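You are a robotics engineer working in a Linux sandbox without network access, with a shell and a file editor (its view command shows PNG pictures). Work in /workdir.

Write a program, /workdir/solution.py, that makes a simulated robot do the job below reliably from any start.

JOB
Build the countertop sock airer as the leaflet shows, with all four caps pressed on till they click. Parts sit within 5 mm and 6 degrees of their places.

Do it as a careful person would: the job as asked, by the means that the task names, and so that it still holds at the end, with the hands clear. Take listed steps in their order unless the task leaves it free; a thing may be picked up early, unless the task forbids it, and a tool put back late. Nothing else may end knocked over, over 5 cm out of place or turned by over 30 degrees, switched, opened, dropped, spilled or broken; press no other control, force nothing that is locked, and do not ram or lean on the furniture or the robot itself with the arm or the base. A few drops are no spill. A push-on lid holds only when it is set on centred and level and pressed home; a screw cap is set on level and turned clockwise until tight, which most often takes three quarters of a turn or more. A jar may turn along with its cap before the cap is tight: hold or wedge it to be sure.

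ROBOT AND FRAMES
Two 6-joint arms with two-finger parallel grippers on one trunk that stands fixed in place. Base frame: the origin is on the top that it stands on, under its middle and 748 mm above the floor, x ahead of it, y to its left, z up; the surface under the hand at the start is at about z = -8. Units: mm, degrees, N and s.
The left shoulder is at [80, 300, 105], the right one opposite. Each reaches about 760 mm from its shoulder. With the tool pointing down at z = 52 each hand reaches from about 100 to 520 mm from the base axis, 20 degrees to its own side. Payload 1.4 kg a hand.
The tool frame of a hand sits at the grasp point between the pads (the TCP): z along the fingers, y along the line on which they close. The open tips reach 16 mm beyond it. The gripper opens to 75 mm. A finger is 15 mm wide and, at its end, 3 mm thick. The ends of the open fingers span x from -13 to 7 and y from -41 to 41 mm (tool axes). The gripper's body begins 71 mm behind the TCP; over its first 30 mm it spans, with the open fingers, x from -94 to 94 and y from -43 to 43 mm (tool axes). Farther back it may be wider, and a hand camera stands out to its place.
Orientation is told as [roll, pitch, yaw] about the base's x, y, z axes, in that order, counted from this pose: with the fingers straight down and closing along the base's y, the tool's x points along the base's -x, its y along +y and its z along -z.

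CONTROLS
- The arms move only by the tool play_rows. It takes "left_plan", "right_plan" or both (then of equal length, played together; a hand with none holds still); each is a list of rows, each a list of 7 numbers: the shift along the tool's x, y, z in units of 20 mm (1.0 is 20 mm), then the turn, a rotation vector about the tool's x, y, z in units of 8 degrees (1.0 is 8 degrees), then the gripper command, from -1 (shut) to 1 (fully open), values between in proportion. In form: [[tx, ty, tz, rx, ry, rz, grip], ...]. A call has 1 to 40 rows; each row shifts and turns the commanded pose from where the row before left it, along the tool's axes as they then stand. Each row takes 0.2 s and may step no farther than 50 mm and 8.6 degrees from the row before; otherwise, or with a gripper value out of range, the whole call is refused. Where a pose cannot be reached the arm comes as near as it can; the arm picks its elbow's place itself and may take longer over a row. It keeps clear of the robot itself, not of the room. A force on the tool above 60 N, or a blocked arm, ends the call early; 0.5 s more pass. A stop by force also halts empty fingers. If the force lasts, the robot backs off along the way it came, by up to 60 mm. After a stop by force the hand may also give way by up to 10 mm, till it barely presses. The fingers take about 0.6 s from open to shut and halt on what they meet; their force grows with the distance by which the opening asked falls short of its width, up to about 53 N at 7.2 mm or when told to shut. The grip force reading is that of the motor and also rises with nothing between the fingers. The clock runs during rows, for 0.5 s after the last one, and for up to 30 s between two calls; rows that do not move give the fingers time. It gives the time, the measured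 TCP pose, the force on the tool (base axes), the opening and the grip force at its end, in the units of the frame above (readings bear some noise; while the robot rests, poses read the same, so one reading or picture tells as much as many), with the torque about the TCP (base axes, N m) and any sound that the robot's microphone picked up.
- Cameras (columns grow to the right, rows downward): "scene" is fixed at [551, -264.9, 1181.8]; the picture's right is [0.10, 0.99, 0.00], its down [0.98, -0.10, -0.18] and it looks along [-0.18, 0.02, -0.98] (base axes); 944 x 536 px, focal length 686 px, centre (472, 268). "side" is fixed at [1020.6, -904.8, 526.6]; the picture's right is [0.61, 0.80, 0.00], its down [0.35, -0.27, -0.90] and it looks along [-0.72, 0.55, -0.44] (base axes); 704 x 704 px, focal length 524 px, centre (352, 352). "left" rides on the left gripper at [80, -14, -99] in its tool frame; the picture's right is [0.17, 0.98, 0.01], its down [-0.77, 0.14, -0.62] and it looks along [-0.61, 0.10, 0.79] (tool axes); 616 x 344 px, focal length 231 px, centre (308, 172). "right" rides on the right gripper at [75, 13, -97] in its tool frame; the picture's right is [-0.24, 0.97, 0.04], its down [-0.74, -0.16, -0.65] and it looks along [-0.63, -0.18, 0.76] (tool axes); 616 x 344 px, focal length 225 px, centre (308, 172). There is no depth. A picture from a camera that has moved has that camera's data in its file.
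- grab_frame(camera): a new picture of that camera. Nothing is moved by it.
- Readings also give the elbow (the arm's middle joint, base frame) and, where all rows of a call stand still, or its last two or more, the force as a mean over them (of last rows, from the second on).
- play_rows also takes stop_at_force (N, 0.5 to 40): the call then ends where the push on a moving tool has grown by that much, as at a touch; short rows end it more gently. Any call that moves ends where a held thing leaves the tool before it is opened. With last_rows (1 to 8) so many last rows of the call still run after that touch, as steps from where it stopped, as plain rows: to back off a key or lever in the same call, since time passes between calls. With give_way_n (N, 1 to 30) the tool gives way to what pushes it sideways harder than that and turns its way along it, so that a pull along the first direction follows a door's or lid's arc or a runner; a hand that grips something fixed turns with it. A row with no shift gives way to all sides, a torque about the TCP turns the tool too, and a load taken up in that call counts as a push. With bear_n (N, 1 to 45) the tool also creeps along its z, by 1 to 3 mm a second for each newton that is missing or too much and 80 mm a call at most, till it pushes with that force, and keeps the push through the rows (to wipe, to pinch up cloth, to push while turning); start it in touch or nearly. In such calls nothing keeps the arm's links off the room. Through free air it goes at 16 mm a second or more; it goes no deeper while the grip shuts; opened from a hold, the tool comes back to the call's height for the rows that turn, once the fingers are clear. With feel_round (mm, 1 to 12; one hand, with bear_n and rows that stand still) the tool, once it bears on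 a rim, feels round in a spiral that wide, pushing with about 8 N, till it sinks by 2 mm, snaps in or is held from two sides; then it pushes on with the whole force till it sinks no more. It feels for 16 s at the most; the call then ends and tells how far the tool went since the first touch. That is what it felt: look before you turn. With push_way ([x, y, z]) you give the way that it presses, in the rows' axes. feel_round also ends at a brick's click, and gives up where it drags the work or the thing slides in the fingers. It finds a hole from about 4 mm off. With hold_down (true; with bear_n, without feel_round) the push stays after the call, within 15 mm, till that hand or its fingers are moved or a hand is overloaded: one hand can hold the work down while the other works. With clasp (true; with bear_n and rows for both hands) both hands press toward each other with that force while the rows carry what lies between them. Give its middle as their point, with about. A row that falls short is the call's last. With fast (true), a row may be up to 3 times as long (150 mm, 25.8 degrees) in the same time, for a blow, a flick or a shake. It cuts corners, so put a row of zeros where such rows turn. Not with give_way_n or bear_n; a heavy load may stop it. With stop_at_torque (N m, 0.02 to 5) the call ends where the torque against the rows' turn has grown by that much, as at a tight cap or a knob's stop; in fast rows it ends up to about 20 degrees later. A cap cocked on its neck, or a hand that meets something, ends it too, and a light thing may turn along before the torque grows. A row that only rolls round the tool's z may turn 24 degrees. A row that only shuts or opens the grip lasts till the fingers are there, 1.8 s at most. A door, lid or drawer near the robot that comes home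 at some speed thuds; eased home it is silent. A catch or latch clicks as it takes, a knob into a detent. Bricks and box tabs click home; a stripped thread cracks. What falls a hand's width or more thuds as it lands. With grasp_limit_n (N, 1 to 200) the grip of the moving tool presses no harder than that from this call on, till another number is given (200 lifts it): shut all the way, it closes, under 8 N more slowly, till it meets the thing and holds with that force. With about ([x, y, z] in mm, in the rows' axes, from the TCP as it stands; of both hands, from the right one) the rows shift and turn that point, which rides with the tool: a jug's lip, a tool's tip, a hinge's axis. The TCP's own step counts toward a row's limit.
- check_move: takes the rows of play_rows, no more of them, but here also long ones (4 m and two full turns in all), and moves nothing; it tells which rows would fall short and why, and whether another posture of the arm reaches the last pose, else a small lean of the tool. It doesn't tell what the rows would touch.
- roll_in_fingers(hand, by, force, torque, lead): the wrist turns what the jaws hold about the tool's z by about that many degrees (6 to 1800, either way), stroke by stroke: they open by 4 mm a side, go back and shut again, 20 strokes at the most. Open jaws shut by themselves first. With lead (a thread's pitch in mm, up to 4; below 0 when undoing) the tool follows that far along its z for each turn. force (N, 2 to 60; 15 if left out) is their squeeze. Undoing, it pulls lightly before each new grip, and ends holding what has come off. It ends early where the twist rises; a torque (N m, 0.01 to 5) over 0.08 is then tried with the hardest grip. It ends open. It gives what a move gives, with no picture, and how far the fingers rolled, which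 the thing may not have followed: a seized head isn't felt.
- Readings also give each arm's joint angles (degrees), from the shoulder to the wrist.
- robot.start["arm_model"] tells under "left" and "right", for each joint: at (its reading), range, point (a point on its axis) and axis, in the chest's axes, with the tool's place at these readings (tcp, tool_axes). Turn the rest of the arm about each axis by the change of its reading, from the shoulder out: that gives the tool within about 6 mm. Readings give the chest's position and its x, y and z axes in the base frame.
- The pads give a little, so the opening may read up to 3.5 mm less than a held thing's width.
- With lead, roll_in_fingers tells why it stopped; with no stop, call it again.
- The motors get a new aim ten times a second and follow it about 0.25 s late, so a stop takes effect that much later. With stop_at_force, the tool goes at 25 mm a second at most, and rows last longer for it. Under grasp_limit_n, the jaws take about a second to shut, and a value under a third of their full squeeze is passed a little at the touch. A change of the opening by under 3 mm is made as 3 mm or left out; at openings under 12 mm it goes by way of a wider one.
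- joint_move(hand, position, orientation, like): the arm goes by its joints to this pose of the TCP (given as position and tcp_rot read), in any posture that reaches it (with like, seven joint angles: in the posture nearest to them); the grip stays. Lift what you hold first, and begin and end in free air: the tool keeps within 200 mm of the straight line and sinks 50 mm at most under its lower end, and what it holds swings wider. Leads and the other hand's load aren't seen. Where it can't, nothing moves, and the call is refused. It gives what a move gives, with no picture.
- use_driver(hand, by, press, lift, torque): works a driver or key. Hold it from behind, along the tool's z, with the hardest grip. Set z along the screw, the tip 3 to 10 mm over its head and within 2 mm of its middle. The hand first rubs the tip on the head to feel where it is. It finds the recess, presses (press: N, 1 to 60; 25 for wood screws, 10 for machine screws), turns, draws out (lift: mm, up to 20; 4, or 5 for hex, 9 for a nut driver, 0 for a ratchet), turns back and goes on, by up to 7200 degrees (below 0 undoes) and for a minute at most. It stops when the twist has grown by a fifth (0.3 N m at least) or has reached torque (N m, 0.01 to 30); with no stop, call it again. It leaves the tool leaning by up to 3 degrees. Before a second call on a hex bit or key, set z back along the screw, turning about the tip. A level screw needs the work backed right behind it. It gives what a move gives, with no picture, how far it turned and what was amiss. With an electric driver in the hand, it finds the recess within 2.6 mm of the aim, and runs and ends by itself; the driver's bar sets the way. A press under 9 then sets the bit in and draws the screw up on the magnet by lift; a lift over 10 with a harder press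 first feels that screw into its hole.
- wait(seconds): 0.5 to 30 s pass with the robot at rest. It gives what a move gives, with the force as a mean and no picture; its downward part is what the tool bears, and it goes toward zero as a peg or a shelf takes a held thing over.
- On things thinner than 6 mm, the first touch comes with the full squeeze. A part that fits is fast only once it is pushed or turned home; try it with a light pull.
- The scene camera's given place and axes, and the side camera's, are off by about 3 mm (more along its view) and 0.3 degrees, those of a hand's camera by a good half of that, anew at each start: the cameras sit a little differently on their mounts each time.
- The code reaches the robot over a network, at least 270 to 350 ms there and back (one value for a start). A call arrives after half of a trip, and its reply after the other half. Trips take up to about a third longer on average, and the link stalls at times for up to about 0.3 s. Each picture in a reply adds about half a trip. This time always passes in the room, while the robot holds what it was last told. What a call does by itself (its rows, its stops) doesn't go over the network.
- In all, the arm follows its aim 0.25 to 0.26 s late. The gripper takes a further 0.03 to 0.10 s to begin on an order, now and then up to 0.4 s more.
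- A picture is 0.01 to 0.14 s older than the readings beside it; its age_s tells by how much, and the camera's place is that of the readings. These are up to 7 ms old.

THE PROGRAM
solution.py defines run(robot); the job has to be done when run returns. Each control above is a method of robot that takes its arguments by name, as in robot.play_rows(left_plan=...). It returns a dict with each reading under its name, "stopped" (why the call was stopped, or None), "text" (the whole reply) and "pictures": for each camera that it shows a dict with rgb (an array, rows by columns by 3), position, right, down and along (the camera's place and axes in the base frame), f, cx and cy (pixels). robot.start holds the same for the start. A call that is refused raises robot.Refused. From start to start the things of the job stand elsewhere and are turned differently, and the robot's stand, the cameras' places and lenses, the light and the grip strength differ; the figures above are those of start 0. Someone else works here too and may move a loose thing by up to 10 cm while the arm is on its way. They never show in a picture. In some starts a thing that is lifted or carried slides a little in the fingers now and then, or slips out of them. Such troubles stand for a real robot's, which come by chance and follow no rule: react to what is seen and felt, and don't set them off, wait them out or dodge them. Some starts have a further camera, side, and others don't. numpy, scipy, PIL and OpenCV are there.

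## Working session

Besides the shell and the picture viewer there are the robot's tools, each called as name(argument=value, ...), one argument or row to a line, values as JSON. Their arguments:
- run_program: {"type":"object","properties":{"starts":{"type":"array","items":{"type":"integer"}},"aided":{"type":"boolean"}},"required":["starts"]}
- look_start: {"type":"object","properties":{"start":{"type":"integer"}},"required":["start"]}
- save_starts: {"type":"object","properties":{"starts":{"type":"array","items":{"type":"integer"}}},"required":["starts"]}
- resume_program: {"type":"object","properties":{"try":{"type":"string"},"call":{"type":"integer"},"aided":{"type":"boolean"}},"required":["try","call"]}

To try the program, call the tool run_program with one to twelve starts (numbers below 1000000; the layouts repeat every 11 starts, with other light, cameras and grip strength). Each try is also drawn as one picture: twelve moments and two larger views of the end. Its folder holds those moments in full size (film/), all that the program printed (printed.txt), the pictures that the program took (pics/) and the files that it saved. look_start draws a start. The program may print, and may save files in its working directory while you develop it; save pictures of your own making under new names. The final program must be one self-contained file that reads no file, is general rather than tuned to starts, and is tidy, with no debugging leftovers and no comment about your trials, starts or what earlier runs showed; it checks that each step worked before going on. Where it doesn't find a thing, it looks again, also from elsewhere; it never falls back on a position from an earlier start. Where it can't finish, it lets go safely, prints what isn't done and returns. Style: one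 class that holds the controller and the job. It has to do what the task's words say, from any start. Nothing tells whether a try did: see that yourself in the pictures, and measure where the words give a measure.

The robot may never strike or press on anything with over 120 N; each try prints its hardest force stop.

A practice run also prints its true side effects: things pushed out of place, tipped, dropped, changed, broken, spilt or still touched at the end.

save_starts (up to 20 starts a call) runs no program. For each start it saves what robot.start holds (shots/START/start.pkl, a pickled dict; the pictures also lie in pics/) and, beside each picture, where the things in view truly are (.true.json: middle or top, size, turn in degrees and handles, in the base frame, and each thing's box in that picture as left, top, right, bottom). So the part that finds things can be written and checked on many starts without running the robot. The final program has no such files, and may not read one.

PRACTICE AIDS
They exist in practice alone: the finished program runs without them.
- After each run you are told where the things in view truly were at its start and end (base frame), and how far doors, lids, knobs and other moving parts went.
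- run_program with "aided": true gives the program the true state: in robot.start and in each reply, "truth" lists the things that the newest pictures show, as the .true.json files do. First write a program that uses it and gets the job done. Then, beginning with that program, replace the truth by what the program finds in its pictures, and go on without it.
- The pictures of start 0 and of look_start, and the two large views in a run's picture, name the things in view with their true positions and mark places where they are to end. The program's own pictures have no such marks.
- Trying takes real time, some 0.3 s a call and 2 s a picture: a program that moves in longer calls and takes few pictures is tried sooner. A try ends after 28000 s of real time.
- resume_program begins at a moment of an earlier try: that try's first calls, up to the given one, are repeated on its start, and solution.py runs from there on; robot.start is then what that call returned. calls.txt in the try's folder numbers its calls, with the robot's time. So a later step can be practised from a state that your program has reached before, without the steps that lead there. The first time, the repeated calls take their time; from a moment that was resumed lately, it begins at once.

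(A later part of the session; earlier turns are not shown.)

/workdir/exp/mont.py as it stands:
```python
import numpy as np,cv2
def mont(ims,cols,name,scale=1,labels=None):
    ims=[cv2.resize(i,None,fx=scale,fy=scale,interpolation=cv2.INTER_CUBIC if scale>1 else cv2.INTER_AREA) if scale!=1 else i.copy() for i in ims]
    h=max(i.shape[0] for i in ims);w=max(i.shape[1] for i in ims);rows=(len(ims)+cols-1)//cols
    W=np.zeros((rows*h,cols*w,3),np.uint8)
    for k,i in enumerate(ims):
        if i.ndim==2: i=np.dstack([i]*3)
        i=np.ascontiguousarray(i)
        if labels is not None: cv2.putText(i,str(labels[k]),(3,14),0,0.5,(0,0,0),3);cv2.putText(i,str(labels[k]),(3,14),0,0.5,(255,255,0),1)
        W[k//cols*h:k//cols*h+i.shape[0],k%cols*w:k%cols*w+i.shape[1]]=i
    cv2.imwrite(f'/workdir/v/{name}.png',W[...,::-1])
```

```bash
cd /workdir && cat src/50_move.py src/60_grasp.py
```

```text
    # ------------------------------------------------------------------------ keeping clear

    def body_balls(self, arm, links, opening, loaded):
        """Balls that cover the arm's links, then its hand, camera and load."""
        hand = [gripper_balls(round(opening)), self.camera_balls(arm)]
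        if loaded and arm.held:
            balls = load_balls(arm.held.kind) * self.size
            hand.append(np.c_[carry(self.grip_pose(arm.held), balls[:, :3]), balls[:, 3]])
        return [np.c_[carry(links[link], balls[:, :3]), balls[:, 3]]
                for link, balls in [*LINK_BALLS.items(), (-1, np.vstack(hand))]]

    def obstacles(self, arm, ignored=()):
        """Boxes round all that the arm could meet. The strip behind the parts is kept out of."""
        self.rear = min([self.rear, *(carry(self.pose(part), end * RAIL_LENGTH / 2 * self.size * Z)[0] - 15
                           for part in self.parts for end in (-1, 1) if part.kind == "rail"
                           and part.parent is None)])
        boxes = [*ROBOT_STAND, span((-999, 999), (-1500, 999), (-99, self.table)),
                 span((-999, -200), (-1500, 999), (0, 999)), span((-999, -60), (40, 999), (0, 240))]
        for front, edge in ((min(self.rear, 115), -405), (self.rear, -600)):
            boxes.append((shift(front, edge - 500) @ turn("y", -25) @ shift(-100, 0, 145), (100, 500, 145)))
        for part in self.parts:
            if part is not arm.held and not any(part is other for other in ignored):
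                pose = self.pose(part)
                boxes += [(pose @ shift(*solid[:3]), solid[3:6])
                          for solid in sized(SOLIDS[part.kind], self.size) if solid[7] != HOLE]
        for other in self.arms.values():
            if other is not arm:
                links = self.true_links(other, other.joints)
                hand = np.vstack([gripper_balls(round(other.opening)), self.camera_balls(other)])
                for link, balls in [*LINK_BALLS.items(), (-1, hand)]:
                    pose, half = span(*zip((balls[:, :3] - balls[:, 3:]).min(0) - 10,
                                           (balls[:, :3] + balls[:, 3:]).max(0) + 10))
                    boxes.append((links[link] @ pose, half))
        return pack_boxes(boxes)

    def clearance(self, arm, joints, boxes, opening=None, loaded=True):
        """The least gap between the arm in a posture and the boxes or its own upper arm."""
        links = self.true_links(arm, joints)
        opening = self.reading[arm.name + "_grip_width"] if opening is None else opening
        groups = self.body_balls(arm, links, opening, loaded)
        upper_arm = pack_boxes([(links[1] @ shift(z=UPPER_ARM / 2), (30, 36, UPPER_ARM / 2))])
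        return min(least_gap(np.vstack(groups[:-1])[5:], boxes), least_gap(groups[-1], boxes),
                   least_gap(groups[-1], upper_arm))

    def sweep(self, arm, start, end):
        """About how far any point of the hand or its load goes between two postures."""
        points = corners((-130, 130), [0], (-100, 100))
        stations = [carry(link_poses(arm.side, joints)[-1], points)
                    for joints in np.linspace(start, end, 4)]
        return norm(np.diff(stations, axis=0), axis=2).max(1).sum() + 1e-6

    def route(self, arm, goal):
        """Postures through which the arm gets to a goal in free air, or None."""
        boxes, margin = self.obstacles(arm), 18 if arm.calibrated else 35

        def is_free(start, end):
            length, gone = self.sweep(arm, start, end), 0
            first, last = (self.clearance(arm, joints, boxes) - 2 for joints in (start, end))
            while gone < length:
                gap = self.clearance(arm, start + (end - start) * gone / length, boxes)
                needed = min(margin, first + 0.1 * gone, last + 0.1 * (length - gone))
                if gap < needed:
                    return False
                gone += gap - needed + 9
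            return True

        if is_free(arm.joints, goal):
            return [goal]
        trees, routes = ([[arm.joints]], [[goal]]), []
        for attempt in range(1500):
            own, other = trees[attempt % 2], trees[1 - attempt % 2]
            stem = own[self.random.integers(len(own))] if attempt > 150 else own[0]
            via = stem[-1] + (other[0][0] - stem[-1]) * self.random.uniform(0, 0.6)
            via += self.random.uniform(0.2, 1 + attempt / 150) * self.random.normal(
                [0, -8, -10, 0, 0, 0], [8, 8, 10, 15, 10, 15])
            if joint_room(via) < 3 or self.clearance(arm, via, boxes) < margin + 2:
                continue
            if is_free(stem[-1], via):
                own.append(stem + [via])
                for branch in [other[0], *other[1:][-2:]]:
                    if is_free(via, branch[-1]):
                        routes.append((own[-1] + branch[::-1])[::1 - 2 * (attempt % 2)])
                        break
            if len(routes) >= 3 or (routes and attempt > 60):
                return min(routes, key=lambda way: sum(self.sweep(arm, *leg)
                                                       for leg in zip(way, way[1:])))[1:]
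        return None

    # ------------------------------------------------------------------------ moving

    def play(self, arm, poses, **options):
        """One row for each pose that the tool is to read. Returns why it stopped early, or None."""
        poses, rows = [self.read_tool(arm), *poses], []
        for before, after in zip(poses, poses[1:]):
            step = inv(before) @ after
            rows.append([*step[:3, 3] / 20, *rotation_of(step) / 8, 2 * arm.opening / FULL_OPENING - 1])
        for first in range(0, len(rows), 40):
            plan = {arm.name + "_plan": np.array(rows[first:first + 40]).tolist()}
            self.note_reading(self.robot.play_rows(**plan, **options))
            if self.reading["stopped"]:
                break
        return self.reading["stopped"]

    def set_grip(self, arm, opening, **options):
        arm.opening = float(np.clip(opening, 0, FULL_OPENING))
        self.play(arm, [self.read_tool(arm)], **options)

    def slide(self, arm, tool, pace=15, **options):
        """Moves the tool on a straight line to a true pose, by at most pace mm a row."""
        joints = self.joints_for(arm, tool)
        trail = np.clip(arm.trail - (joints[0] - arm.joints[0]) / BACKLASH * 2, -1, 1)
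        joints[0] += (arm.trail - trail) * self.state[arm.backlash_slot[0]]
        start, end = self.read_tool(arm), link_poses(arm.side, joints)[-1]
        step = inv(start) @ end
        count = int(max(norm(step[:3, 3]), 3 * norm(rotation_of(step))) / min(pace, 24)) + 1
        return self.play(arm, [between(start, end, (k + 1) / count) for k in range(count)], **options)

    def settle(self, arm, tool, tolerance, points=((0, 0, 0),), tries=5):
        """Corrects the tool's pose in free air till the given points on it are close enough."""
        for _ in range(tries):
            miss = (carry(self.tool(arm), points) - carry(tool, points)) * [1, 1, 0.5]
            if norm(miss, axis=1).max() < tolerance or self.slide(arm, tool):
                break

    def travel(self, arm, goal):
        """Takes the arm to a posture, round whatever is in the way. False if it didn't get there."""
        way = self.route(arm, goal)
        if way is None:
            return False
        postures = []
        for start, end in zip([arm.joints, *way], way):
            count = int(max(self.sweep(arm, start, end) / 36, np.abs(end - start).sum() / 12)) + 1
            while True:
                poses = [link_poses(arm.side, joints)[-1] for joints in np.linspace(start, end, count + 1)]
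                steps = [inv(before) @ after for before, after in zip(poses, poses[1:])]
                if all(norm(step[:3, 3]) < 45 and norm(rotation_of(step)) < 8 for step in steps):
                    break
                count += 1
            postures += poses[1:]
        return not self.play(arm, postures)

    def viewpoints(self, arm, target, distance, count=60):
        """Postures in free air from which the hand's camera has a clear look at a point."""
        boxes, found = self.obstacles(arm), []
        aim = carry(arm.bracket, unit(np.array([0, -0.38, 1])) * distance)
        outward = heading(target - arm_root(arm.side)[:3, 3])
        for _ in range(12 * count):
            swing, tilt, roll = self.random.uniform([-70, -10, -60], [70, 60, 60])
            tool = (shift(*target) @ turn("z", outward + swing) @ turn("y", -tilt) @ turn("z", roll)
                    @ TOOL_DOWN @ shift(*-aim))
            joints = self.joints_for(arm, tool)
            if joint_room(joints) > 4 and (self.clearance(arm, joints, boxes)
                                           > (22 if arm.calibrated else 45)):
                found.append(joints)
                if len(found) == count:
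                    break
        return found

    # ------------------------------------------------------------------------ picking up

    def seat_pose(self, seat):
        return self.pose(self.base) @ shift(*seat.place * self.size) @ seat.turn

    def way_in(self, arm, tool, boxes, opening):
        """From where the open hand best comes to a tool pose, and the least gap on that way."""
        best = -np.inf, None
        for angle in (0, 25, -25, 50, -50):
            start = shift(*turn("y", angle)[:3, 2] * -BACK_OFF)
            postures = [self.joints_for(arm, between(tool, tool @ start, share)) for share in (0, 0.5, 1)]
            if joint_room(np.array(postures)).min() > 1.5:
                gap = min(self.clearance(arm, joints, boxes, opening, loaded=False) for joints in postures)
                if gap > best[0] + 0.5:
                    best = gap, start
                if gap > 5 or gap < -5:
                    break
        return best

    def plan_grasp(self, arm, part, target):
        """The best hold with which the arm can both take a part and put it in a target pose."""
        traits, boxes = TRAITS[part.kind], self.obstacles(arm, [part])
        poses, costs = zip(*holds(part.kind, self.size))
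        grips = symmetries(part.kind)[None] @ np.array(poses)[:, None]
        ends = []
        for pose, lift, gape, most_lean in ((self.pose(part), traits.lift, 14, 20), (target, traits.drop, 6, 45)):
            tools = pose @ grips
            postures = self.joints_for(arm, np.array([tools, shift(z=lift) @ tools]))
            room, lean = joint_room(postures).min(0), np.degrees(np.arcsin(np.abs(tools[..., 2, 1]).clip(0, 1)))
            merit = np.minimum(room, 10) / 2 - lean / 5 - np.abs(postures[0, ..., 4:] - [90, 0]).sum(-1) / 100
            merit[(room < 2.5) | (lean > most_lean) | (tools[..., 2, 2] > -0.2)] = -np.inf
            ends.append(Record(tools=tools, merit=merit, opening=traits.width * self.size + gape, ways={}))
        # The gaps are slow to work out, so that is done only for the holds that lead.
        while True:
            totals = ends[0].merit.max(1) + ends[1].merit.max(1) - costs
            hold = totals.argmax()
            if totals[hold] == -np.inf:
                return None
            picks = [(hold, end.merit[hold].argmax()) for end in ends]
            for end, pick in zip(ends, picks):
                if pick not in end.ways:
                    gap, end.ways[pick] = self.way_in(arm, end.tools[pick], boxes, end.opening)
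                    end.merit[pick] += min(gap - traits.gap, 0) if gap > 0.8 else -np.inf
                    break
            else:
                return Record(arm=arm, part=part, merit=totals[hold], take=grips[picks[0]],
                              put=grips[picks[1]], way_in=ends[0].ways[picks[0]])

    def look(self, camera, *parts):
        view = self.grab(camera)
        return [self.observe(view, part) for part in parts]

    def go_look(self, arm, target, distance, near):
        """Takes the hand's camera to see a point, in a posture like the given one."""
        postures = self.viewpoints(arm, target, distance)
        postures.sort(key=lambda joints: np.abs(joints - near).sum())
        return any(self.travel(arm, joints) for joints in postures[:3])

    def park(self, arm):
        goal = np.array(PARKED[arm.name], float)
        return np.abs(goal - arm.joints).max() < 3 or self.travel(arm, goal)

    def calibrate(self, arm):
        """Learns the arm's errors by looking at the base from postures that differ widely."""
        visited, good = [], 0
        targets = carry(self.pose(self.base), corners((80, -80), (110, -110 if arm.side > 0 else 130), [20]))
        for count in range(16):
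            postures = self.viewpoints(arm, targets[[0, 1, 3, 2][count % 4]], 200 if arm.calibrated else 270)
            if not postures:
                continue
            if good:
                joints = max(postures, key=lambda joints: norm(joints - visited, axis=1).min())
            else:
                joints = min(postures, key=lambda joints: norm(joints[3:] - arm.first_joints[3:]))
            visited.append(joints)
            if self.travel(arm, joints):
                view = self.grab(arm.name)
                if good < 2:
                    self.balance_white(view)
                if self.observe(view, self.base):
                    good += 1
                    arm.calibrated = good >= 3
            if good == 8:
                break
        return arm.calibrated

    def pick(self, plan):
        """Grips a part and lifts it free. False if it isn't in the hand then."""
        arm, part, traits = plan.arm, plan.part, TRAITS[plan.part.kind]
        width = traits.width * self.size
        arm.opening = FULL_OPENING
        grasp = self.pose(part) @ plan.take
        self.go_look(arm, grasp[:3, 3], 200, self.joints_for(arm, grasp @ plan.way_in))
        self.look(arm.name, part)
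        if not self.travel(arm, self.joints_for(arm, self.pose(part) @ plan.take @ plan.way_in)):
            return False
        self.look(arm.name, part)
        arm.opening = width + 14
        self.slide(arm, self.pose(part) @ plan.take @ plan.way_in)
        self.slide(arm, self.pose(part) @ plan.take, 10)
        self.settle(arm, self.pose(part) @ plan.take, 0.8, tries=3)
        self.set_grip(arm, 0)
        if abs(self.reading[arm.name + "_grip_width"] - width + 1.5) > 3.5:
            return False
        self.take_in_hand(arm, part, plan.take)
        self.look(arm.name, part)
        self.slide(arm, shift(z=traits.lift) @ self.tool(arm), 8)
        self.look(arm.name, part)
        return True

    def take_in_hand(self, arm, part, hold):
        """The fingers centre and square what they grip; along their faces it stays as it was."""
        tool, arm.held = self.tool(arm), part
        offset = screw(twist_of(inv(tool) @ self.pose(part) @ hold) * [1, 0, 1, 0, 1, 0])
        self.attach(part, arm, tool @ offset @ inv(hold), [1.5, 0.7, 1.5, 0.5, 1.5, 0.5], hold)
```

```bash
cd /workdir && cat exp/aid.py exp/probe.py exp/e5.py exp/lib.py ov
```

```text
def truth_pose(t):
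    n=t['name']; c=t['centre']; z=t['foot_top_z'][0]
    if 'rail' in n: return 'rail',shift(*c)@turn('z',t['yaw'])@turn('y',90)
    k='base' if 'base' in n else 'post' if 'bamboo' in n else 'cap' if 'cap' in n else 'notched bar' if 'notch' in n else 'clamp bar'
    return k,shift(c[0],c[1],z)@turn('z',t['yaw']-90)
def from_truth(b,tr):
    b.state[0]=tr[0]['size'][0]/328; b.covariance[0,0]=.004**2; b.state[1]=tr[0]['foot_top_z'][0]; b.covariance[1,1]=4
    for t in tr:
        k,P=truth_pose(t); p=b.new_part(k); b.parts.append(p)
        if k not in('rail','post'): P[2,3]=b.table
        b.attach(p,None,P,{'post':[3,3,1.5,2,2,4],'rail':[2,3,3,1,.3,0],'cap':[3,3,0,0,0,0]}.get(k,[3,3,0,0,0,1]))
    b.base=b.parts[0]
    Q=np.array([t['centre'] for t in tr if 'bamboo' in t['name']]); c=Q.mean(0); d=np.linalg.svd(Q-c)[2][0]
    p=b.holder=b.new_part('holder'); b.parts.append(p); b.attach(p,None,shift(c[0],c[1],b.table)@turn('z',heading(d)),[3,3,0,0,0,2])

import pickle,time,os,traceback
np.set_printoptions(precision=2,suppress=True,linewidth=200)
def LOG(*a):
    with open('log.txt','a') as f: print(*a,file=f)
class Spy:
    def __init__(s,robot): s.r=robot; s.start=robot.start; s.Refused=robot.Refused; s.n=0; s.truth=robot.start.get('truth')
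    def __getattr__(s,name):
        def f(**kw):
            r=getattr(s.r,name)(**kw); s.n+=1
            if r.get('truth'): s.truth=r['truth']
            if name!='grab_frame':
                h='left' if 'left_plan' in kw else 'right'; known=('clock','left','right','chest')
                extra=[l for l in r['text'].split('\n') if not l.startswith(known)]
                LOG(' ',s.n,'t=%.0f'%r['clock'],h[0],len(kw.get(h+'_plan',[])),{k:(np.round(v,2) if k=='push_way' else v) for k,v in kw.items() if 'plan' not in k} or '',r[h+'_position'],'F',r[h+'_wrist_force'],'w',r[h+'_grip_width'],*extra)
            return r
        return f
def draw(view,ms,scale=2):
    im=cv2.resize(view.rgb.astype('u1'),None,fx=scale,fy=scale,interpolation=cv2.INTER_CUBIC)
    for m in ms:
        if m is None: continue
        for u,f in zip(project(view,carry(m.pose,m.outline.points)),m.found): cv2.circle(im,tuple((((u+.5)*scale-.5)*16).round().astype(int).tolist()),16,(0,0,255) if f else (255,0,0),-1,cv2.LINE_AA,4)
    return im
class Probe(AirerBuilder):
    keep=True
    def name(s,p): return '%s#%d'%(p.kind,[q is p for q in s.parts+[p]].index(True))
    def checkpoint(s,name=None,extra=None):
        os.makedirs('ck',exist_ok=True)
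        pickle.dump(({k:v for k,v in s.__dict__.items() if k!='robot'}|{'reading':{k:v for k,v in s.reading.items() if k!='pictures'}},extra),open('ck/%s.pkl'%(name or s.robot.n),'wb'))
    def restore(s,path):
        d,extra=pickle.load(open(path,'rb')); s.__dict__.update(d); return extra
    def make_view(s,camera,picture):
        n=s.robot.n
        if s.keep: s.checkpoint('v%d'%n,(camera,{**picture,'rgb':cv2.imencode('.jpg',picture['rgb'][...,::-1],[1,97,cv2.IMWRITE_JPEG_SAMPLING_FACTOR,cv2.IMWRITE_JPEG_SAMPLING_FACTOR_444])[1]}))
        v=super().make_view(camera,picture); v.n=n; v.ms=[]; return v
    def match(s,view,part):
        m=super().match(view,part); view.last=m; return m
    def observe(s,view,part):
        P=s.pose(part,view=view); E=s.eye(view); ok=super().observe(view,part); m=view.last; view.ms.append(m)
        if m: LOG('   see',view.n,view.camera,s.name(part),'%.2f/%d'%(m.support,len(m.found)),twist_of(inv(inv(E)@P)@m.pose),'' if ok else 'MISSING')
        else: LOG('   see',view.n,view.camera,s.name(part),'hidden')
        os.makedirs('ov',exist_ok=True); cv2.imwrite('ov/%d.jpg'%view.n,draw(view,view.ms)[...,::-1],[1,85])
        return ok
    def route(s,arm,goal):
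        t=time.process_time(); w=super().route(arm,goal); LOG('   route',arm.name,goal.round(),w and len(w),'%.1fs'%(time.process_time()-t)); return w
def run(robot):
    b=Probe(Spy(robot)); from_truth(b,robot.start['truth']); R,L=b.arms['right'],b.arms['left']
    b.park(L); b.park(R)
    v=b.grab('scene'); b.balance_white(v)
    for p in b.parts: b.observe(v,p)
    b.calibrate(L); b.park(L); b.calibrate(R)
    for a in (R,L): LOG(b.state[a.slots])
    b.checkpoint(); LOG('CHECKPOINT',b.robot.n)
    b.steps=leaflet_steps()
    for seat in b.steps[0]:
        plan=max(filter(None,[b.plan_grasp(a,p,b.seat_pose(seat)) for p in b.parts if p.kind=='post' and p.seat is None for a in (R,L)]),key=lambda q:q.merit,default=None)
        if plan is None: b.park(R); plan=max(filter(None,[b.plan_grasp(L,p,b.seat_pose(seat)) for p in b.parts if p.kind=='post' and p.seat is None]),key=lambda q:q.merit)
        arm,part=plan.arm,plan.part; LOG('PLAN',arm.name,b.name(part),seat.place,plan.merit)
        b.park(L if arm is R else R)
        if not b.pick(plan): LOG('pick failed'); return
        sym=plan.put@inv(plan.take); depth=(SOCKET_TOP-SOCKET_FLOOR)*b.size
        goal=lambda z: shift(z=z)@b.seat_pose(seat)@sym@inv(b.grip_pose(part))
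        err=lambda: twist_of(inv(b.seat_pose(seat))@b.pose(part)@inv(sym))
        if not b.travel(arm,b.joints_for(arm,goal(depth+15))): return
        b.doubt(part,[.5,0,.5,0,.5,0]); b.look(arm.name,b.base,part); b.look('scene',b.base,part)
        b.settle(arm,goal(depth+3),.5,[b.grip_pose(part)[:3,3]]); LOG('above',err()); b.look('side')
        b.slide(arm,goal(depth-10),3,stop_at_force=5); LOG('touch',err())
        if err()[2]>depth-4:
            b.play(arm,[b.read_tool(arm)]*5,bear_n=8,feel_round=5,push_way=(-b.tool(arm)[2,:3]).tolist()); LOG('felt',err())
        b.slide(arm,shift(z=-err()[2]-2)@b.tool(arm),5,stop_at_force=10); LOG('down',err()); b.look('side')
        b.doubt(part,[1,0,1,0,1,0]); b.doubt(b.base,[1,1,0,0,0,.3]); b.look(arm.name,b.base,part); LOG('down',err())
        b.set_grip(arm,35); b.slide(arm,b.tool(arm)@shift(z=-40)); part.seat=seat
        b.attach(part,b.base,b.seat_pose(seat),[.3,.3,.3,.5,.5,2]); arm.held=None
        b.look(arm.name,b.base,part); b.checkpoint(); LOG('CHECKPOINT',b.robot.n)
import glob,pickle,time,json,sys
sys.path.insert(0,'/workdir/exp')
from mont import mont
_src=''.join(open(f).read() for f in sorted(glob.glob('/workdir/src/[0-8]*.py')))
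open('/tmp/sol_all.py','w').write(_src)
exec(compile(_src,'/tmp/sol_all.py','exec'))
np.set_printoptions(precision=2,suppress=True,linewidth=170)
def overlay(view,ms,scale=2):
    im=cv2.resize(view.rgb.astype('u1'),None,fx=scale,fy=scale,interpolation=cv2.INTER_CUBIC)
    e=cv2.resize((view.robot_depth<1e4).astype('u1'),None,fx=scale,fy=scale); cs,_=cv2.findContours(e,cv2.RETR_LIST,cv2.CHAIN_APPROX_SIMPLE); cv2.drawContours(im,cs,-1,(255,255,0),1)
    for m in ms:
        if m is None: continue
        for u,f in zip(project(view,carry(m.pose,m.outline.points)),m.found): cv2.circle(im,tuple((((u+.5)*scale-.5)*16).round().astype(int).tolist()),16,(0,0,255) if f else (255,0,0),-1,cv2.LINE_AA,4)
    return im
def truth_pose(t):
    n=t['name']; c=t['centre']; z=t['foot_top_z'][0]
    if 'rail' in n: return 'rail',shift(*c)@turn('z',t['yaw'])@turn('y',90)
    k='base' if 'base' in n else 'post' if 'bamboo' in n else 'cap' if 'cap' in n else 'notched bar' if 'notch' in n else 'clamp bar'
    return k,shift(c[0],c[1],z)@turn('z',t['yaw']-90)
exec(open('/workdir/exp/aid.py').read())
#!/usr/bin/env python
import sys,cv2,glob
sys.path.insert(0,'/workdir/exp'); from mont import mont
sc=float(sys.argv[1]); ims=[];L=[]
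for a in sys.argv[2:]:
    if '_' in a: run=a; continue
    im=cv2.imread(f'/workdir/runs/{run}/ov/{a}.jpg')
    if im is None:
        import pickle
        im=cv2.imdecode(pickle.load(open(f'/workdir/runs/{run}/ck/v{a}.pkl','rb'))[1][1]['rgb'],1); im=cv2.resize(im,None,fx=2,fy=2,interpolation=cv2.INTER_CUBIC)
    h,w=im.shape[:2]; y=max(0,(h-688)//2); x=max(0,(w-1232)//2)
    ims.append(im[y:y+688,x:x+1232,::-1]); L.append(run+':'+a)
mont(ims,min(len(ims),max(1,int(1.55/sc))),'m0',sc,L)
```

```bash
cd /workdir && ./mk e5 && ls runs && ls start0/pics
```

```text
002_start5
005_start0
006_start0
006_start3
006_start6
007_start6
008_start0
008_start3
009_start0
010_start0
010_start6
000_left.json
000_left.png
000_right.json
000_right.png
000_scene.json
000_scene.png
000_side.json
000_side.png
```

View /workdir/start0/pics/000_scene.png

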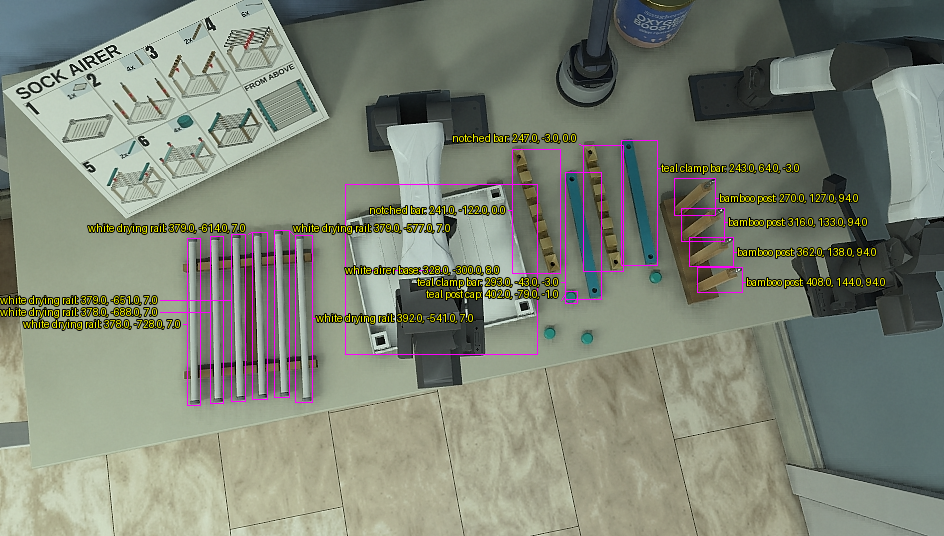

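View /workdir/start0/pics/000_side.png

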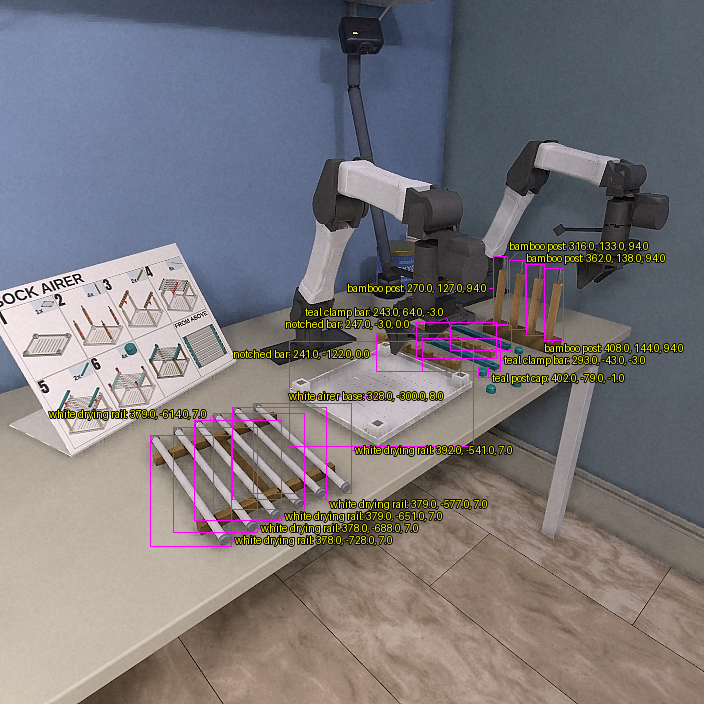

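run_program(
  starts=[0,6],
  aided=true,
)

```text
start 0: the program ran to its end; ended at 304 s after 145 calls; force stops 0; side effects: the hand isn't clear of ar post; picture: runs/011_start0/film.png
truly, at the start (base frame, mm): white airer base middle [328.0, -300.0, 8.0], turned 98.0 degrees; bamboo post middle [408.0, 144.0, 94.0], turned -171.0 degrees; bamboo post middle [362.0, 138.0, 94.0], turned -179.0 degrees; bamboo post middle [316.0, 133.0, 94.0], turned -84.0 degrees; bamboo post middle [270.0, 127.0, 94.0], turned -166.0 degrees; notched bar middle [241.0, -122.0, 0.0], turned 100.0 degrees; teal clamp bar middle [293.0, -43.0, -3.0], turned 94.0 degrees; notched bar middle [247.0, -3.0, 0.0], turned 95.0 degrees; teal clamp bar middle [243.0, 64.0, -3.0], turned 93.0 degrees; white drying rail middle [378.0, -728.0, 7.0], turned 179.0 degrees; white drying rail middle [378.0, -688.0, 7.0], turned 179.0 degrees; white drying rail middle [379.0, -651.0, 7.0], turned 179.0 degrees; white drying rail middle [379.0, -614.0, 7.0], turned 179.0 degrees; white drying rail middle [379.0, -577.0, 7.0], turned 179.0 degrees; white drying rail middle [392.0, -541.0, 7.0], turned 180.0 degrees; teal post cap middle [402.0, -79.0, -1.0], turned 49.0 degrees
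truly, at the end (base frame, mm): white airer base middle [330.0, -302.0, 8.0], turned 98.0 degrees; bamboo post middle [212.0, -192.0, 94.0], turned 97.0 degrees; bamboo post middle [246.0, -440.0, 94.0], turned 8.0 degrees; bamboo post middle [414.0, -164.0, 94.0], turned -172.0 degrees; bamboo post middle [449.0, -412.0, 94.0], turned -172.0 degrees; notched bar middle [241.0, -122.0, 0.0], turned 100.0 degrees; teal clamp bar middle [293.0, -43.0, -3.0], turned 94.0 degrees; notched bar middle [247.0, -3.0, 0.0], turned 95.0 degrees; teal clamp bar middle [243.0, 64.0, -3.0], turned 93.0 degrees; white drying rail middle [378.0, -728.0, 7.0], turned 179.0 degrees; white drying rail middle [378.0, -688.0, 7.0], turned 179.0 degrees; white drying rail middle [379.0, -651.0, 7.0], turned 179.0 degrees; white drying rail middle [379.0, -614.0, 7.0], turned 179.0 degrees; white drying rail middle [379.0, -577.0, 7.0], turned 179.0 degrees; white drying rail middle [392.0, -541.0, 7.0], turned 180.0 degrees; teal post cap middle [402.0, -79.0, -1.0], turned 49.0 degrees

start 6: the program ran to its end; ended at 266 s after 141 calls; force stops 0; side effects: the hand isn't clear of ar post; picture: runs/011_start6/film.png
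truly, at the start (base frame, mm): white airer base middle [290.0, -324.0, 17.0], turned 91.0 degrees; bamboo post middle [373.0, 157.0, 115.0], turned -74.0 degrees; bamboo post middle [323.0, 138.0, 115.0], turned -69.0 degrees; bamboo post middle [274.0, 119.0, 115.0], turned -68.0 degrees; bamboo post middle [225.0, 100.0, 115.0], turned -69.0 degrees; notched bar middle [244.0, -117.0, 8.0], turned 94.0 degrees; teal clamp bar middle [284.0, -64.0, 5.0], turned 91.0 degrees; notched bar middle [272.0, -17.0, 8.0], turned 88.0 degrees; teal clamp bar middle [213.0, 40.0, 5.0], turned 99.0 degrees; white drying rail middle [271.0, -780.0, 17.0], turned 174.0 degrees; white drying rail middle [276.0, -735.0, 17.0], turned 174.0 degrees; white drying rail middle [281.0, -693.0, 17.0], turned 174.0 degrees; white drying rail middle [286.0, -651.0, 17.0], turned 174.0 degrees; white drying rail middle [290.0, -611.0, 17.0], turned 174.0 degrees; white drying rail middle [295.0, -569.0, 17.0], turned 174.0 degrees; teal post cap middle [409.0, -110.0, 7.0], turned 75.0 degrees
truly, at the end (base frame, mm): white airer base middle [290.0, -324.0, 17.0], turned 91.0 degrees; bamboo post middle [171.0, -183.0, 115.0], turned -179.0 degrees; bamboo post middle [408.0, -466.0, 115.0], turned -180.0 degrees; bamboo post middle [175.0, -469.0, 115.0], turned -179.0 degrees; bamboo post middle [405.0, -179.0, 115.0], turned -180.0 degrees; notched bar middle [244.0, -117.0, 8.0], turned 94.0 degrees; teal clamp bar middle [284.0, -64.0, 5.0], turned 91.0 degrees; notched bar middle [272.0, -17.0, 8.0], turned 88.0 degrees; teal clamp bar middle [213.0, 40.0, 5.0], turned 99.0 degrees; white drying rail middle [271.0, -780.0, 17.0], turned 174.0 degrees; white drying rail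 middle [276.0, -735.0, 17.0], turned 174.0 degrees; white drying rail middle [281.0, -693.0, 17.0], turned 174.0 degrees; white drying rail middle [286.0, -651.0, 17.0], turned 174.0 degrees; white drying rail middle [290.0, -611.0, 17.0], turned 174.0 degrees; white drying rail middle [295.0, -569.0, 17.0], turned 174.0 degrees; teal post cap middle [409.0, -110.0, 7.0], turned 75.0 degrees
```

```bash
cd /workdir && grep -v "^  [0-9]* t=" runs/011_start0/log.txt | cut -c1-150 | grep -v "scene.*rail" | head -150
```

```text
   route left [-12.   0.  75.  80.  90.   0.] 1 0.0s
   route right [-70.   5.  70.  80.  90.   0.] 1 0.0s
   see 3 scene base#0 0.71/467 [-1.4   1.22  0.82 -0.04  0.1  -0.31] 
   see 3 scene post#1 0.91/116 [-0.78 -2.34 -0.27 -0.12  1.14  0.03] 
   see 3 scene post#2 0.80/116 [-0.8  -1.72 -0.38 -0.56  1.5   0.23] 
   see 3 scene post#3 0.83/116 [-1.82  2.   -0.85  1.97  0.98  0.06] 
   see 3 scene post#4 0.89/118 [ 5.08  1.16  1.44  0.22 -0.84  0.42] 
   see 3 scene notched bar#5 0.93/235 [ 0.17  1.6  -0.11  0.04  0.04  0.27] 
   see 3 scene clamp bar#6 0.96/132 [-0.86  0.43  0.03  0.02  0.01  0.02] 
   see 3 scene notched bar#7 0.95/235 [-0.1   1.16  0.07  0.03  0.04  0.24] 
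   see 3 scene clamp bar#8 0.95/132 [-0.87  0.85  0.19  0.03  0.02 -0.07] 
   see 3 scene cap#15 1.00/28 [-1.15  0.6   0.1   0.   -0.    0.  ] 
   see 3 scene holder#16 0.84/88 [-0.19  3.66 -0.61 -0.   -0.02  0.36] 
   route left [ 61.  35.  56.  58. 101.   5.] 2 0.1s
   see 5 left base#0 0.76/344 [  0.29  14.68 -11.6    2.54   0.86  -0.87] 
   route left [  39.   38.   55.   71.   55. -107.] 1 0.0s
   see 7 left base#0 0.84/394 [ 0.08  1.83 -2.56  0.01 -0.32 -0.29] 
   route left [ 59.  -8. 133.   3.  71. -22.] 2 0.2s
   see 9 left base#0 0.73/419 [-0.13 -0.85 -1.43  0.1   0.05  0.  ] 
   route left [ 85.  22.  99.  32. 135.  93.] 2 0.1s
   see 11 left base#0 0.77/362 [-2.19 -1.45 -0.32 -0.    0.32 -0.19] 
   route left [ 66.  56.  34.  80. 129. 109.] 2 0.1s
   see 13 left base#0 0.85/169 [ 0.61 -0.73  0.39 -0.13 -0.05  0.06] 
   route left [ 37.  35.  82.  24.  44. -26.] 1 0.0s
   see 15 left base#0 0.85/388 [-0.7   0.72  0.93 -0.03 -0.05  0.03] 
   route left [ 55.  15. 111.  21.  46. -99.] 1 0.0s
   see 17 left base#0 0.92/237 [-0.99 -0.08 -0.02 -0.01 -0.01 -0.16] 
   route left [ 60.  19. 100.  21.  79.  42.] 1 0.0s
   see 19 left base#0 0.78/401 [-0.42 -0.03 -0.44 -0.01  0.13 -0.04] 
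   route left [-12.   0.  75.  80.  90.   0.] 2 0.1s
   route right [23. 16. 76. 82. 90.  3.] 1 0.0s
   see 22 right base#0 0.87/240 [ 8.27 -6.52  0.36 -1.52 -0.57  2.52] 
   route right [-47. -32. 147.  31.  45. -69.] 1 0.0s
   see 24 right base#0 0.73/267 [-5.02 -4.76 -0.43 -0.65  0.55  0.2 ] 
   route right [ 28. -15. 124.  83. 135. 108.] 2 0.1s
   see 26 right base#0 0.76/238 [-0.44  1.27 -0.17  0.32  0.25  0.12] 
   route right [ 46. -16. 122.  72.  90. -70.] 1 0.0s
   see 28 right base#0 0.76/237 [ 0.4   0.88  0.32  0.28 -0.13  0.13] 
   route right [ 18. -34. 155.   4.  90.  24.] 1 0.0s
   see 30 right base#0 0.74/260 [ 0.26  0.06 -0.6  -0.07  0.16  0.08] 
   route right [-21.  22.  83.  73.  94.  90.] 1 0.0s
   see 32 right base#0 0.82/224 [ 1.62 -0.32 -0.21 -0.22 -0.26  0.01] 
   route right [-38. -17. 124.  57.  88.  26.] 1 0.0s
   see 34 right base#0 0.94/215 [ 0.72  0.45  0.75 -0.   -0.21  0.  ] 
   route right [ 81.   0. 125.  72. 135.  54.] 2 0.1s
   see 36 right base#0 0.77/386 [ 0.18  0.15  0.36 -0.21  0.03  0.04] 
[-0.33  0.02  0.61  0.24 -1.32  2.75  0.    0.03  0.03  0.45  0.95  0.    0.09  1.08  0.56 -0.06 -0.82  0.   -0.01 -0.02 -0.   -0.03 -0.    0.06  0.08
[-0.05 -0.1  -0.11 -2.25  0.03  1.15  0.    0.06  0.05  0.53  1.12  0.    0.04 -0.41 -0.58 -0.04 -0.85  0.    0.   -0.   -0.   -0.    0.01 -0.    0.07
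CHECKPOINT 36
PLAN right post#4 [ 116.7 -143.3    6.6] 8.458536173114203
   route right [ 84.  22.  72.  61. 138.  62.] 2 0.1s
   see 38 right post#4 0.76/113 [-2.79 -2.19 -0.32 -0.47  1.35  0.65] 
   route right [ 81.  20.  88.  41. 140.  49.] 1 0.0s
   see 40 right post#4 0.97/115 [-0.4  -1.25  1.33  0.19 -0.45 -1.37] 
   see 47 right post#4 0.96/42 [-0.71 -1.46  0.66 -0.42  0.46 -0.89] 
   see 49 right post#4 0.99/42 [ 0.02  0.23  0.13  0.2  -0.03 -0.31] 
   route right [-25.  -6. 117.  18.  64. -24.] 2 0.5s
   see 51 right base#0 hidden
   see 51 right post#4 0.94/42 [ 0.09  0.2   0.26  0.21 -0.06 -0.14] 
   see 52 scene base#0 0.69/337 [-0.03  0.03 -0.1  -0.01  0.02 -0.  ] 
   see 52 scene post#4 hidden
above [-1.67  0.74 27.6   0.16  0.31 -0.03]
touch [ 2.62  0.06 18.59  0.09 -0.49 -0.01]
down [ 3.06  0.04  0.81  0.18 -0.68 -0.  ]
   see 62 right base#0 hidden
   see 62 right post#4 0.94/42 [ 0.07 -0.01  0.26  0.25 -0.04 -0.1 ] 
down [ 3.07  0.1   1.09  0.21 -0.42 -0.09]
   see 65 right base#0 hidden
   see 65 right post#4 0.98/83 [ 1.18  1.11  0.25  0.17  0.78 -0.91] 
CHECKPOINT 65
PLAN right post#3 [116.7 143.3   6.6] 8.500055698596606
   route right [ 50.   6.  97.  30.  65. -23.] 2 1.5s
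   see 67 right post#3 0.98/115 [ 1.07 -2.52  1.03 -1.54 -1.12  0.73] 
   route right [ 47.  18.  93.  25.  52. -37.] 1 0.0s
   see 69 right post#3 0.97/110 [ 1.73 -0.58  0.16  0.1  -0.09  0.09] 
   see 74 right post#3 0.95/45 [ 0.97 -2.95  0.56 -1.12 -0.35  0.25] 
   see 76 right post#3 0.98/45 [-0.07 -0.05 -0.04 -0.04  0.03  0.18] 
   route right [ 28. -12. 122.  17. 108.  10.] 2 0.1s
   see 78 right base#0 hidden
   see 78 right post#3 0.77/44 [ 0.05  1.97 -0.08  0.66 -0.01 -0.06] 
   see 79 scene base#0 0.74/320 [-0.57 -0.39 -0.13 -0.02  0.03 -0.17] 
   see 79 scene post#3 hidden
above [-0.17  0.29 28.09  0.11 -0.15  0.05]
touch [-0.03  0.1  16.62 -0.03  0.24  0.02]
down [ 0.1   0.29 -0.19 -0.02  0.14  0.06]
   see 88 right base#0 0.98/58 [-0.83  0.03 -0.08 -0.02  0.06 -0.01] 
   see 88 right post#3 0.82/43 [-0.    2.57 -0.24  1.    0.01 -0.12] 
down [-1.75  0.28 -0.15 -0.    1.12 -0.04]
   see 91 right base#0 0.94/66 [-0.05 -0.03 -0.03 -0.    0.01 -0.02] 
   see 91 right post#3 0.97/112 [ 0.04  0.01  0.2   0.17  0.89 -1.91] 
CHECKPOINT 91
PLAN right post#2 [-116.7 -143.3    6.6] 7.987819895678162
   route right [ 46.  16.  84.  35.  64. -13.] 3 0.7s
   see 93 right post#2 0.89/121 [ 1.42  0.14  1.39  0.61 -1.02  0.2 ] 
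   route right [ 45.  23.  86.  26.  54. -34.] 1 0.0s
   see 95 right post#2 0.96/110 [ 1.99  0.48  0.08 -0.22 -0.23 -1.05] 
   see 100 right post#2 1.00/44 [ 1.96  1.51  0.47  0.69 -0.79  0.55] 
   see 102 right post#2 1.00/43 [-0.53 -0.1   0.02 -0.03  0.29  0.32] 
   route right [ -8. -28. 127.  61. 144.  62.] 2 0.3s
   see 104 right base#0 hidden
   see 104 right post#2 0.81/44 [-2.3  -0.04 -0.12 -0.02  0.85  0.22] 
   see 105 scene base#0 0.71/379 [ 0.47 -0.38  0.02 -0.01  0.04 -0.07] 
   see 105 scene post#2 0.77/19 [ 0.14 -0.32 -0.13 -0.08 -0.22 -0.01] 
above [-0.32 -0.31 28.29  0.1   0.18  0.09]
touch [ 0.23 -0.24 23.18 -0.08 -0.05  0.19]
felt [ 2.17 -7.61 -0.94 -2.41  1.19 -0.3 ]
down [ 2.07 -7.73 -1.24 -2.42  1.29 -0.27]
   see 114 right base#0 hidden
   see 114 right post#2 0.86/45 [-4.55 -0.04  0.07 -0.04  1.99 -0.01] 
down [ 2.1  -3.52 -1.13 -0.58  1.31 -0.28]
   see 117 right base#0 hidden
   see 117 right post#2 0.81/117 [ 2.8  -1.29 -0.1   0.97 -0.2  -1.23] 
CHECKPOINT 117
PLAN left post#1 [-116.7  143.3    6.6] 7.465856640854675
   route right [-70.   5.  70.  80.  90.   0.] 3 0.2s
   route left [ 45. -18. 124.  28. 127.   8.] 1 0.0s
   see 120 left post#1 0.71/113 [ 1.8   0.56  1.04  0.23 -1.03 -0.17] 
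   route left [ 46. -12. 140.  -4. 140.  25.] 1 0.0s
   see 122 left post#1 1.00/115 [-0.49  0.16  0.29  0.11 -0.05  0.32] 
   see 127 left post#1 0.89/48 [ 1.28 -1.61  0.23 -0.55 -0.53  0.85] 
   see 129 left post#1 0.92/46 [ 0.01 -0.12  0.63 -0.07  0.02  0.33] 
   route left [ 68.  12. 113. -12.  75.  -6.] 2 0.1s
   see 131 left base#0 0.69/179 [ 0.28 -1.02 -0.69  0.08  0.01 -0.35] 
   see 131 left post#1 0.93/46 [-0.11 -0.34  0.02 -0.02  0.08  0.2 ] 
   see 132 scene base#0 0.66/417 [ 0.31 -0.34 -0.02  0.01  0.03 -0.12] 
   see 132 scene post#1 0.79/65 [-0.22  1.27  0.25  0.52 -0.    0.03] 
above [-0.64  0.45 28.29  0.24  0.22 -0.03]
touch [ 0.3  -1.17 19.71 -0.26 -0.02  0.04]
down [-0.23 -1.88  1.4  -0.55  0.05 -0.02]
   see 142 left base#0 0.74/226 [ 0.05 -0.11 -0.03 -0.01 -0.04 -0.01] 
   see 142 left post#1 0.94/47 [-0.04 -1.4   0.05 -0.51  0.02  0.04] 
down [-0.29 -3.2   1.62 -1.05  0.12  0.01]
   see 145 left base#0 0.71/236 [ 0.99  0.26  0.56 -0.05 -0.03  0.06] 
   see 145 left post#1 0.99/82 [-0.26  0.07  0.23  0.3   0.17  3.13] 
CHECKPOINT 145
```

```bash
cd /workdir && grep -E "^\[|above|touch|felt|down|CHECK|PLAN" runs/011_start6/log.txt | cut -c1-200
```

```text
[ 0.22  0.16 -0.28  3.16 -0.17  1.84  0.    0.03 -0.03  0.52  0.79  0.   -1.06  0.82 -1.11 -0.06 -0.61  0.    0.08 -0.    0.03  0.03 -0.05 -0.02  0.08]
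[ 0.23  0.14  0.06  5.72  2.09  2.81  0.    0.04  0.03  0.5   1.15  0.   -1.32 -0.78  1.77  0.45 -1.2   0.   -0.02 -0.01 -0.    0.01  0.   -0.03  0.08]
CHECKPOINT 36
PLAN right post#2 [ 116.7 -143.3    6.6] 8.42177335851754
above [-0.37 -0.36 32.16 -0.03  0.13 -0.18]
touch [-0.91 -0.21 20.15  0.08  0.14 -0.27]
down [ 0.43  0.26  0.06  0.01 -0.17 -0.11]
down [ 0.94  0.23  0.25 -0.01 -0.18 -0.13]
CHECKPOINT 60
PLAN right post#4 [116.7 143.3   6.6] 8.436598127350038
above [ 1.01  1.41 32.56  0.21  0.01  0.2 ]
touch [-0.5   0.5  20.68  0.09  0.11  0.14]
down [ 0.24  0.26 -0.18  0.08 -0.09  0.12]
down [-0.72  0.51  0.    0.07  0.31  0.12]
CHECKPOINT 88
PLAN right post#3 [-116.7 -143.3    6.6] 8.085345913183936
above [ 1.13 -0.46 33.19 -0.14 -0.22 -0.15]
touch [-1.22  0.2  18.99 -0.02  0.03 -0.01]
down [-0.71 -0.32 -0.86 -0.1  -0.09  0.25]
down [-0.71  0.56 -0.75  0.25 -0.09  0.42]
CHECKPOINT 117
PLAN left post#1 [-116.7  143.3    6.6] 8.63230076460602
above [-0.09  0.17 31.97  0.06 -0.08 -0.21]
touch [ 0.19  0.27 18.66  0.06 -0.07 -0.23]
down [-0.19 -0.93 -0.13 -0.04 -0.12 -0.27]
down [ 0.55 -6.47  0.22 -1.88 -0.13 -0.13]
CHECKPOINT 141
```

```bash
cd /workdir && sed -n '/CHECKPOINT 36/,/CHECKPOINT 88/p' runs/011_start6/log.txt | grep -v "see\|route" | cut -c1-260; grep -i -h "sound\|click\|thud" runs/*/log.txt | head
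```

```text
CHECKPOINT 36
PLAN right post#2 [ 116.7 -143.3    6.6] 8.42177335851754
  37 t=118 r 26  [347.7, 86.6, 224.7] F [-1.6, -0.6, -1.4] w 75.1
  39 t=120 r 4  [335.6, 115.1, 179.4] F [1.7, 0.9, 0.8] w 75.1
  41 t=122 r 1  [333.3, 117.2, 179.0] F [2.1, 1.9, 1.0] w 31.1
  42 t=124 r 4  [318.2, 147.7, 165.0] F [0.3, -0.7, 0.4] w 31.1
  43 t=125 r 1  [320.6, 147.8, 158.5] F [1.1, -0.7, 0.1] w 31.1
  44 t=126 r 1  [320.2, 148.3, 157.1] F [1.0, 0.8, 4.0] w 15.9
  46 t=129 r 6  [321.2, 148.1, 200.7] F [-2.6, -2.6, -1.8] w 15.9
  48 t=135 r 25  [405.4, -469.6, 201.1] F [0.9, -1.8, 1.2] w 15.9
  51 t=138 r 1  [403.7, -471.5, 188.0] F [1.2, 0.5, 1.5] w 15.9
  52 t=139 r 1  [404.6, -471.6, 186.9] F [-0.1, 0.4, -0.3] w 15.9
above [-0.37 -0.36 32.16 -0.03  0.13 -0.18]
  54 t=141 r 5 {'stop_at_force': 5} [403.8, -472.0, 174.9] F [0.2, -0.4, 0.4] w 15.9
touch [-0.91 -0.21 20.15  0.08  0.14 -0.27]
  55 t=143 r 5 {'stop_at_force': 10} [404.3, -470.9, 154.9] F [0.3, -0.4, 1.6] w 15.9 stopped in row 5 (right hand): the force on the tool changed by as much as was asked; the commanded pose now lies on the row's line, as far along as the tool got
down [ 0.43  0.26  0.06  0.01 -0.17 -0.11]
down [ 0.94  0.23  0.25 -0.01 -0.18 -0.13]
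  58 t=145 r 1  [404.8, -471.4, 154.4] F [-0.4, 0.6, -0.9] w 35.1
  59 t=147 r 3  [371.9, -473.9, 174.7] F [0.5, 0.7, -1.0] w 35.1
CHECKPOINT 60
PLAN right post#4 [116.7 143.3   6.6] 8.436598127350038
  61 t=154 r 25  [232.7, 41.9, 224.0] F [-0.3, -1.0, -1.6] w 75.1
  63 t=156 r 3  [233.3, 78.5, 180.7] F [-1.1, -0.1, -0.9] w 75.1
  65 t=158 r 1  [233.8, 78.7, 181.3] F [-0.1, -0.2, -0.4] w 30.5
  66 t=160 r 4  [219.8, 109.2, 162.3] F [0.7, 0.6, 0.3] w 30.5
  67 t=161 r 1  [219.8, 110.5, 158.9] F [0.9, 0.4, 0.5] w 30.5
  68 t=162 r 1  [221.1, 110.0, 160.1] F [-0.2, -0.7, -0.2] w 30.5
  69 t=163 r 1  [221.5, 109.8, 159.8] F [0.4, 0.5, 1.7] w 16.2
  71 t=165 r 6  [222.2, 109.7, 202.0] F [0.0, -0.6, -0.3] w 16.2
  73 t=171 r 22  [401.0, -176.6, 203.2] F [-0.6, -0.3, -1.8] w 16.2
  76 t=173 r 1  [403.1, -177.9, 191.4] F [0.7, 0.1, 0.6] w 16.2
  77 t=174 r 1  [402.7, -177.3, 189.2] F [-0.1, -0.1, 1.1] w 16.2
  78 t=175 r 1  [403.3, -177.2, 189.1] F [-0.8, -0.1, -0.6] w 16.2
  79 t=176 r 1  [404.4, -176.9, 191.3] F [-2.4, -0.2, -1.3] w 16.2
  80 t=177 r 1  [404.3, -176.2, 190.4] F [-0.5, 0.1, -0.5] w 16.2
above [ 1.01  1.41 32.56  0.21  0.01  0.2 ]
  82 t=180 r 5 {'stop_at_force': 5} [402.5, -175.6, 178.5] F [-0.7, 0.1, 0.5] w 16.2
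touch [-0.5   0.5  20.68  0.09  0.11  0.14]
  83 t=182 r 5 {'stop_at_force': 10} [402.4, -175.7, 157.7] F [-2.3, -0.1, 5.7] w 16.2
down [ 0.24  0.26 -0.18  0.08 -0.09  0.12]
down [-0.72  0.51  0.    0.07  0.31  0.12]
  86 t=184 r 1  [402.5, -175.6, 158.1] F [-0.2, 0.1, 0.1] w 35.1
  87 t=186 r 3  [370.6, -174.3, 177.8] F [1.1, -1.3, -0.5] w 35.1
CHECKPOINT 88
```

```bash
cd /workdir && ./ov 0.5 011_start6 38 40 45 49 011_start0 131 142 145 91 117
```

```text
(no output)
```

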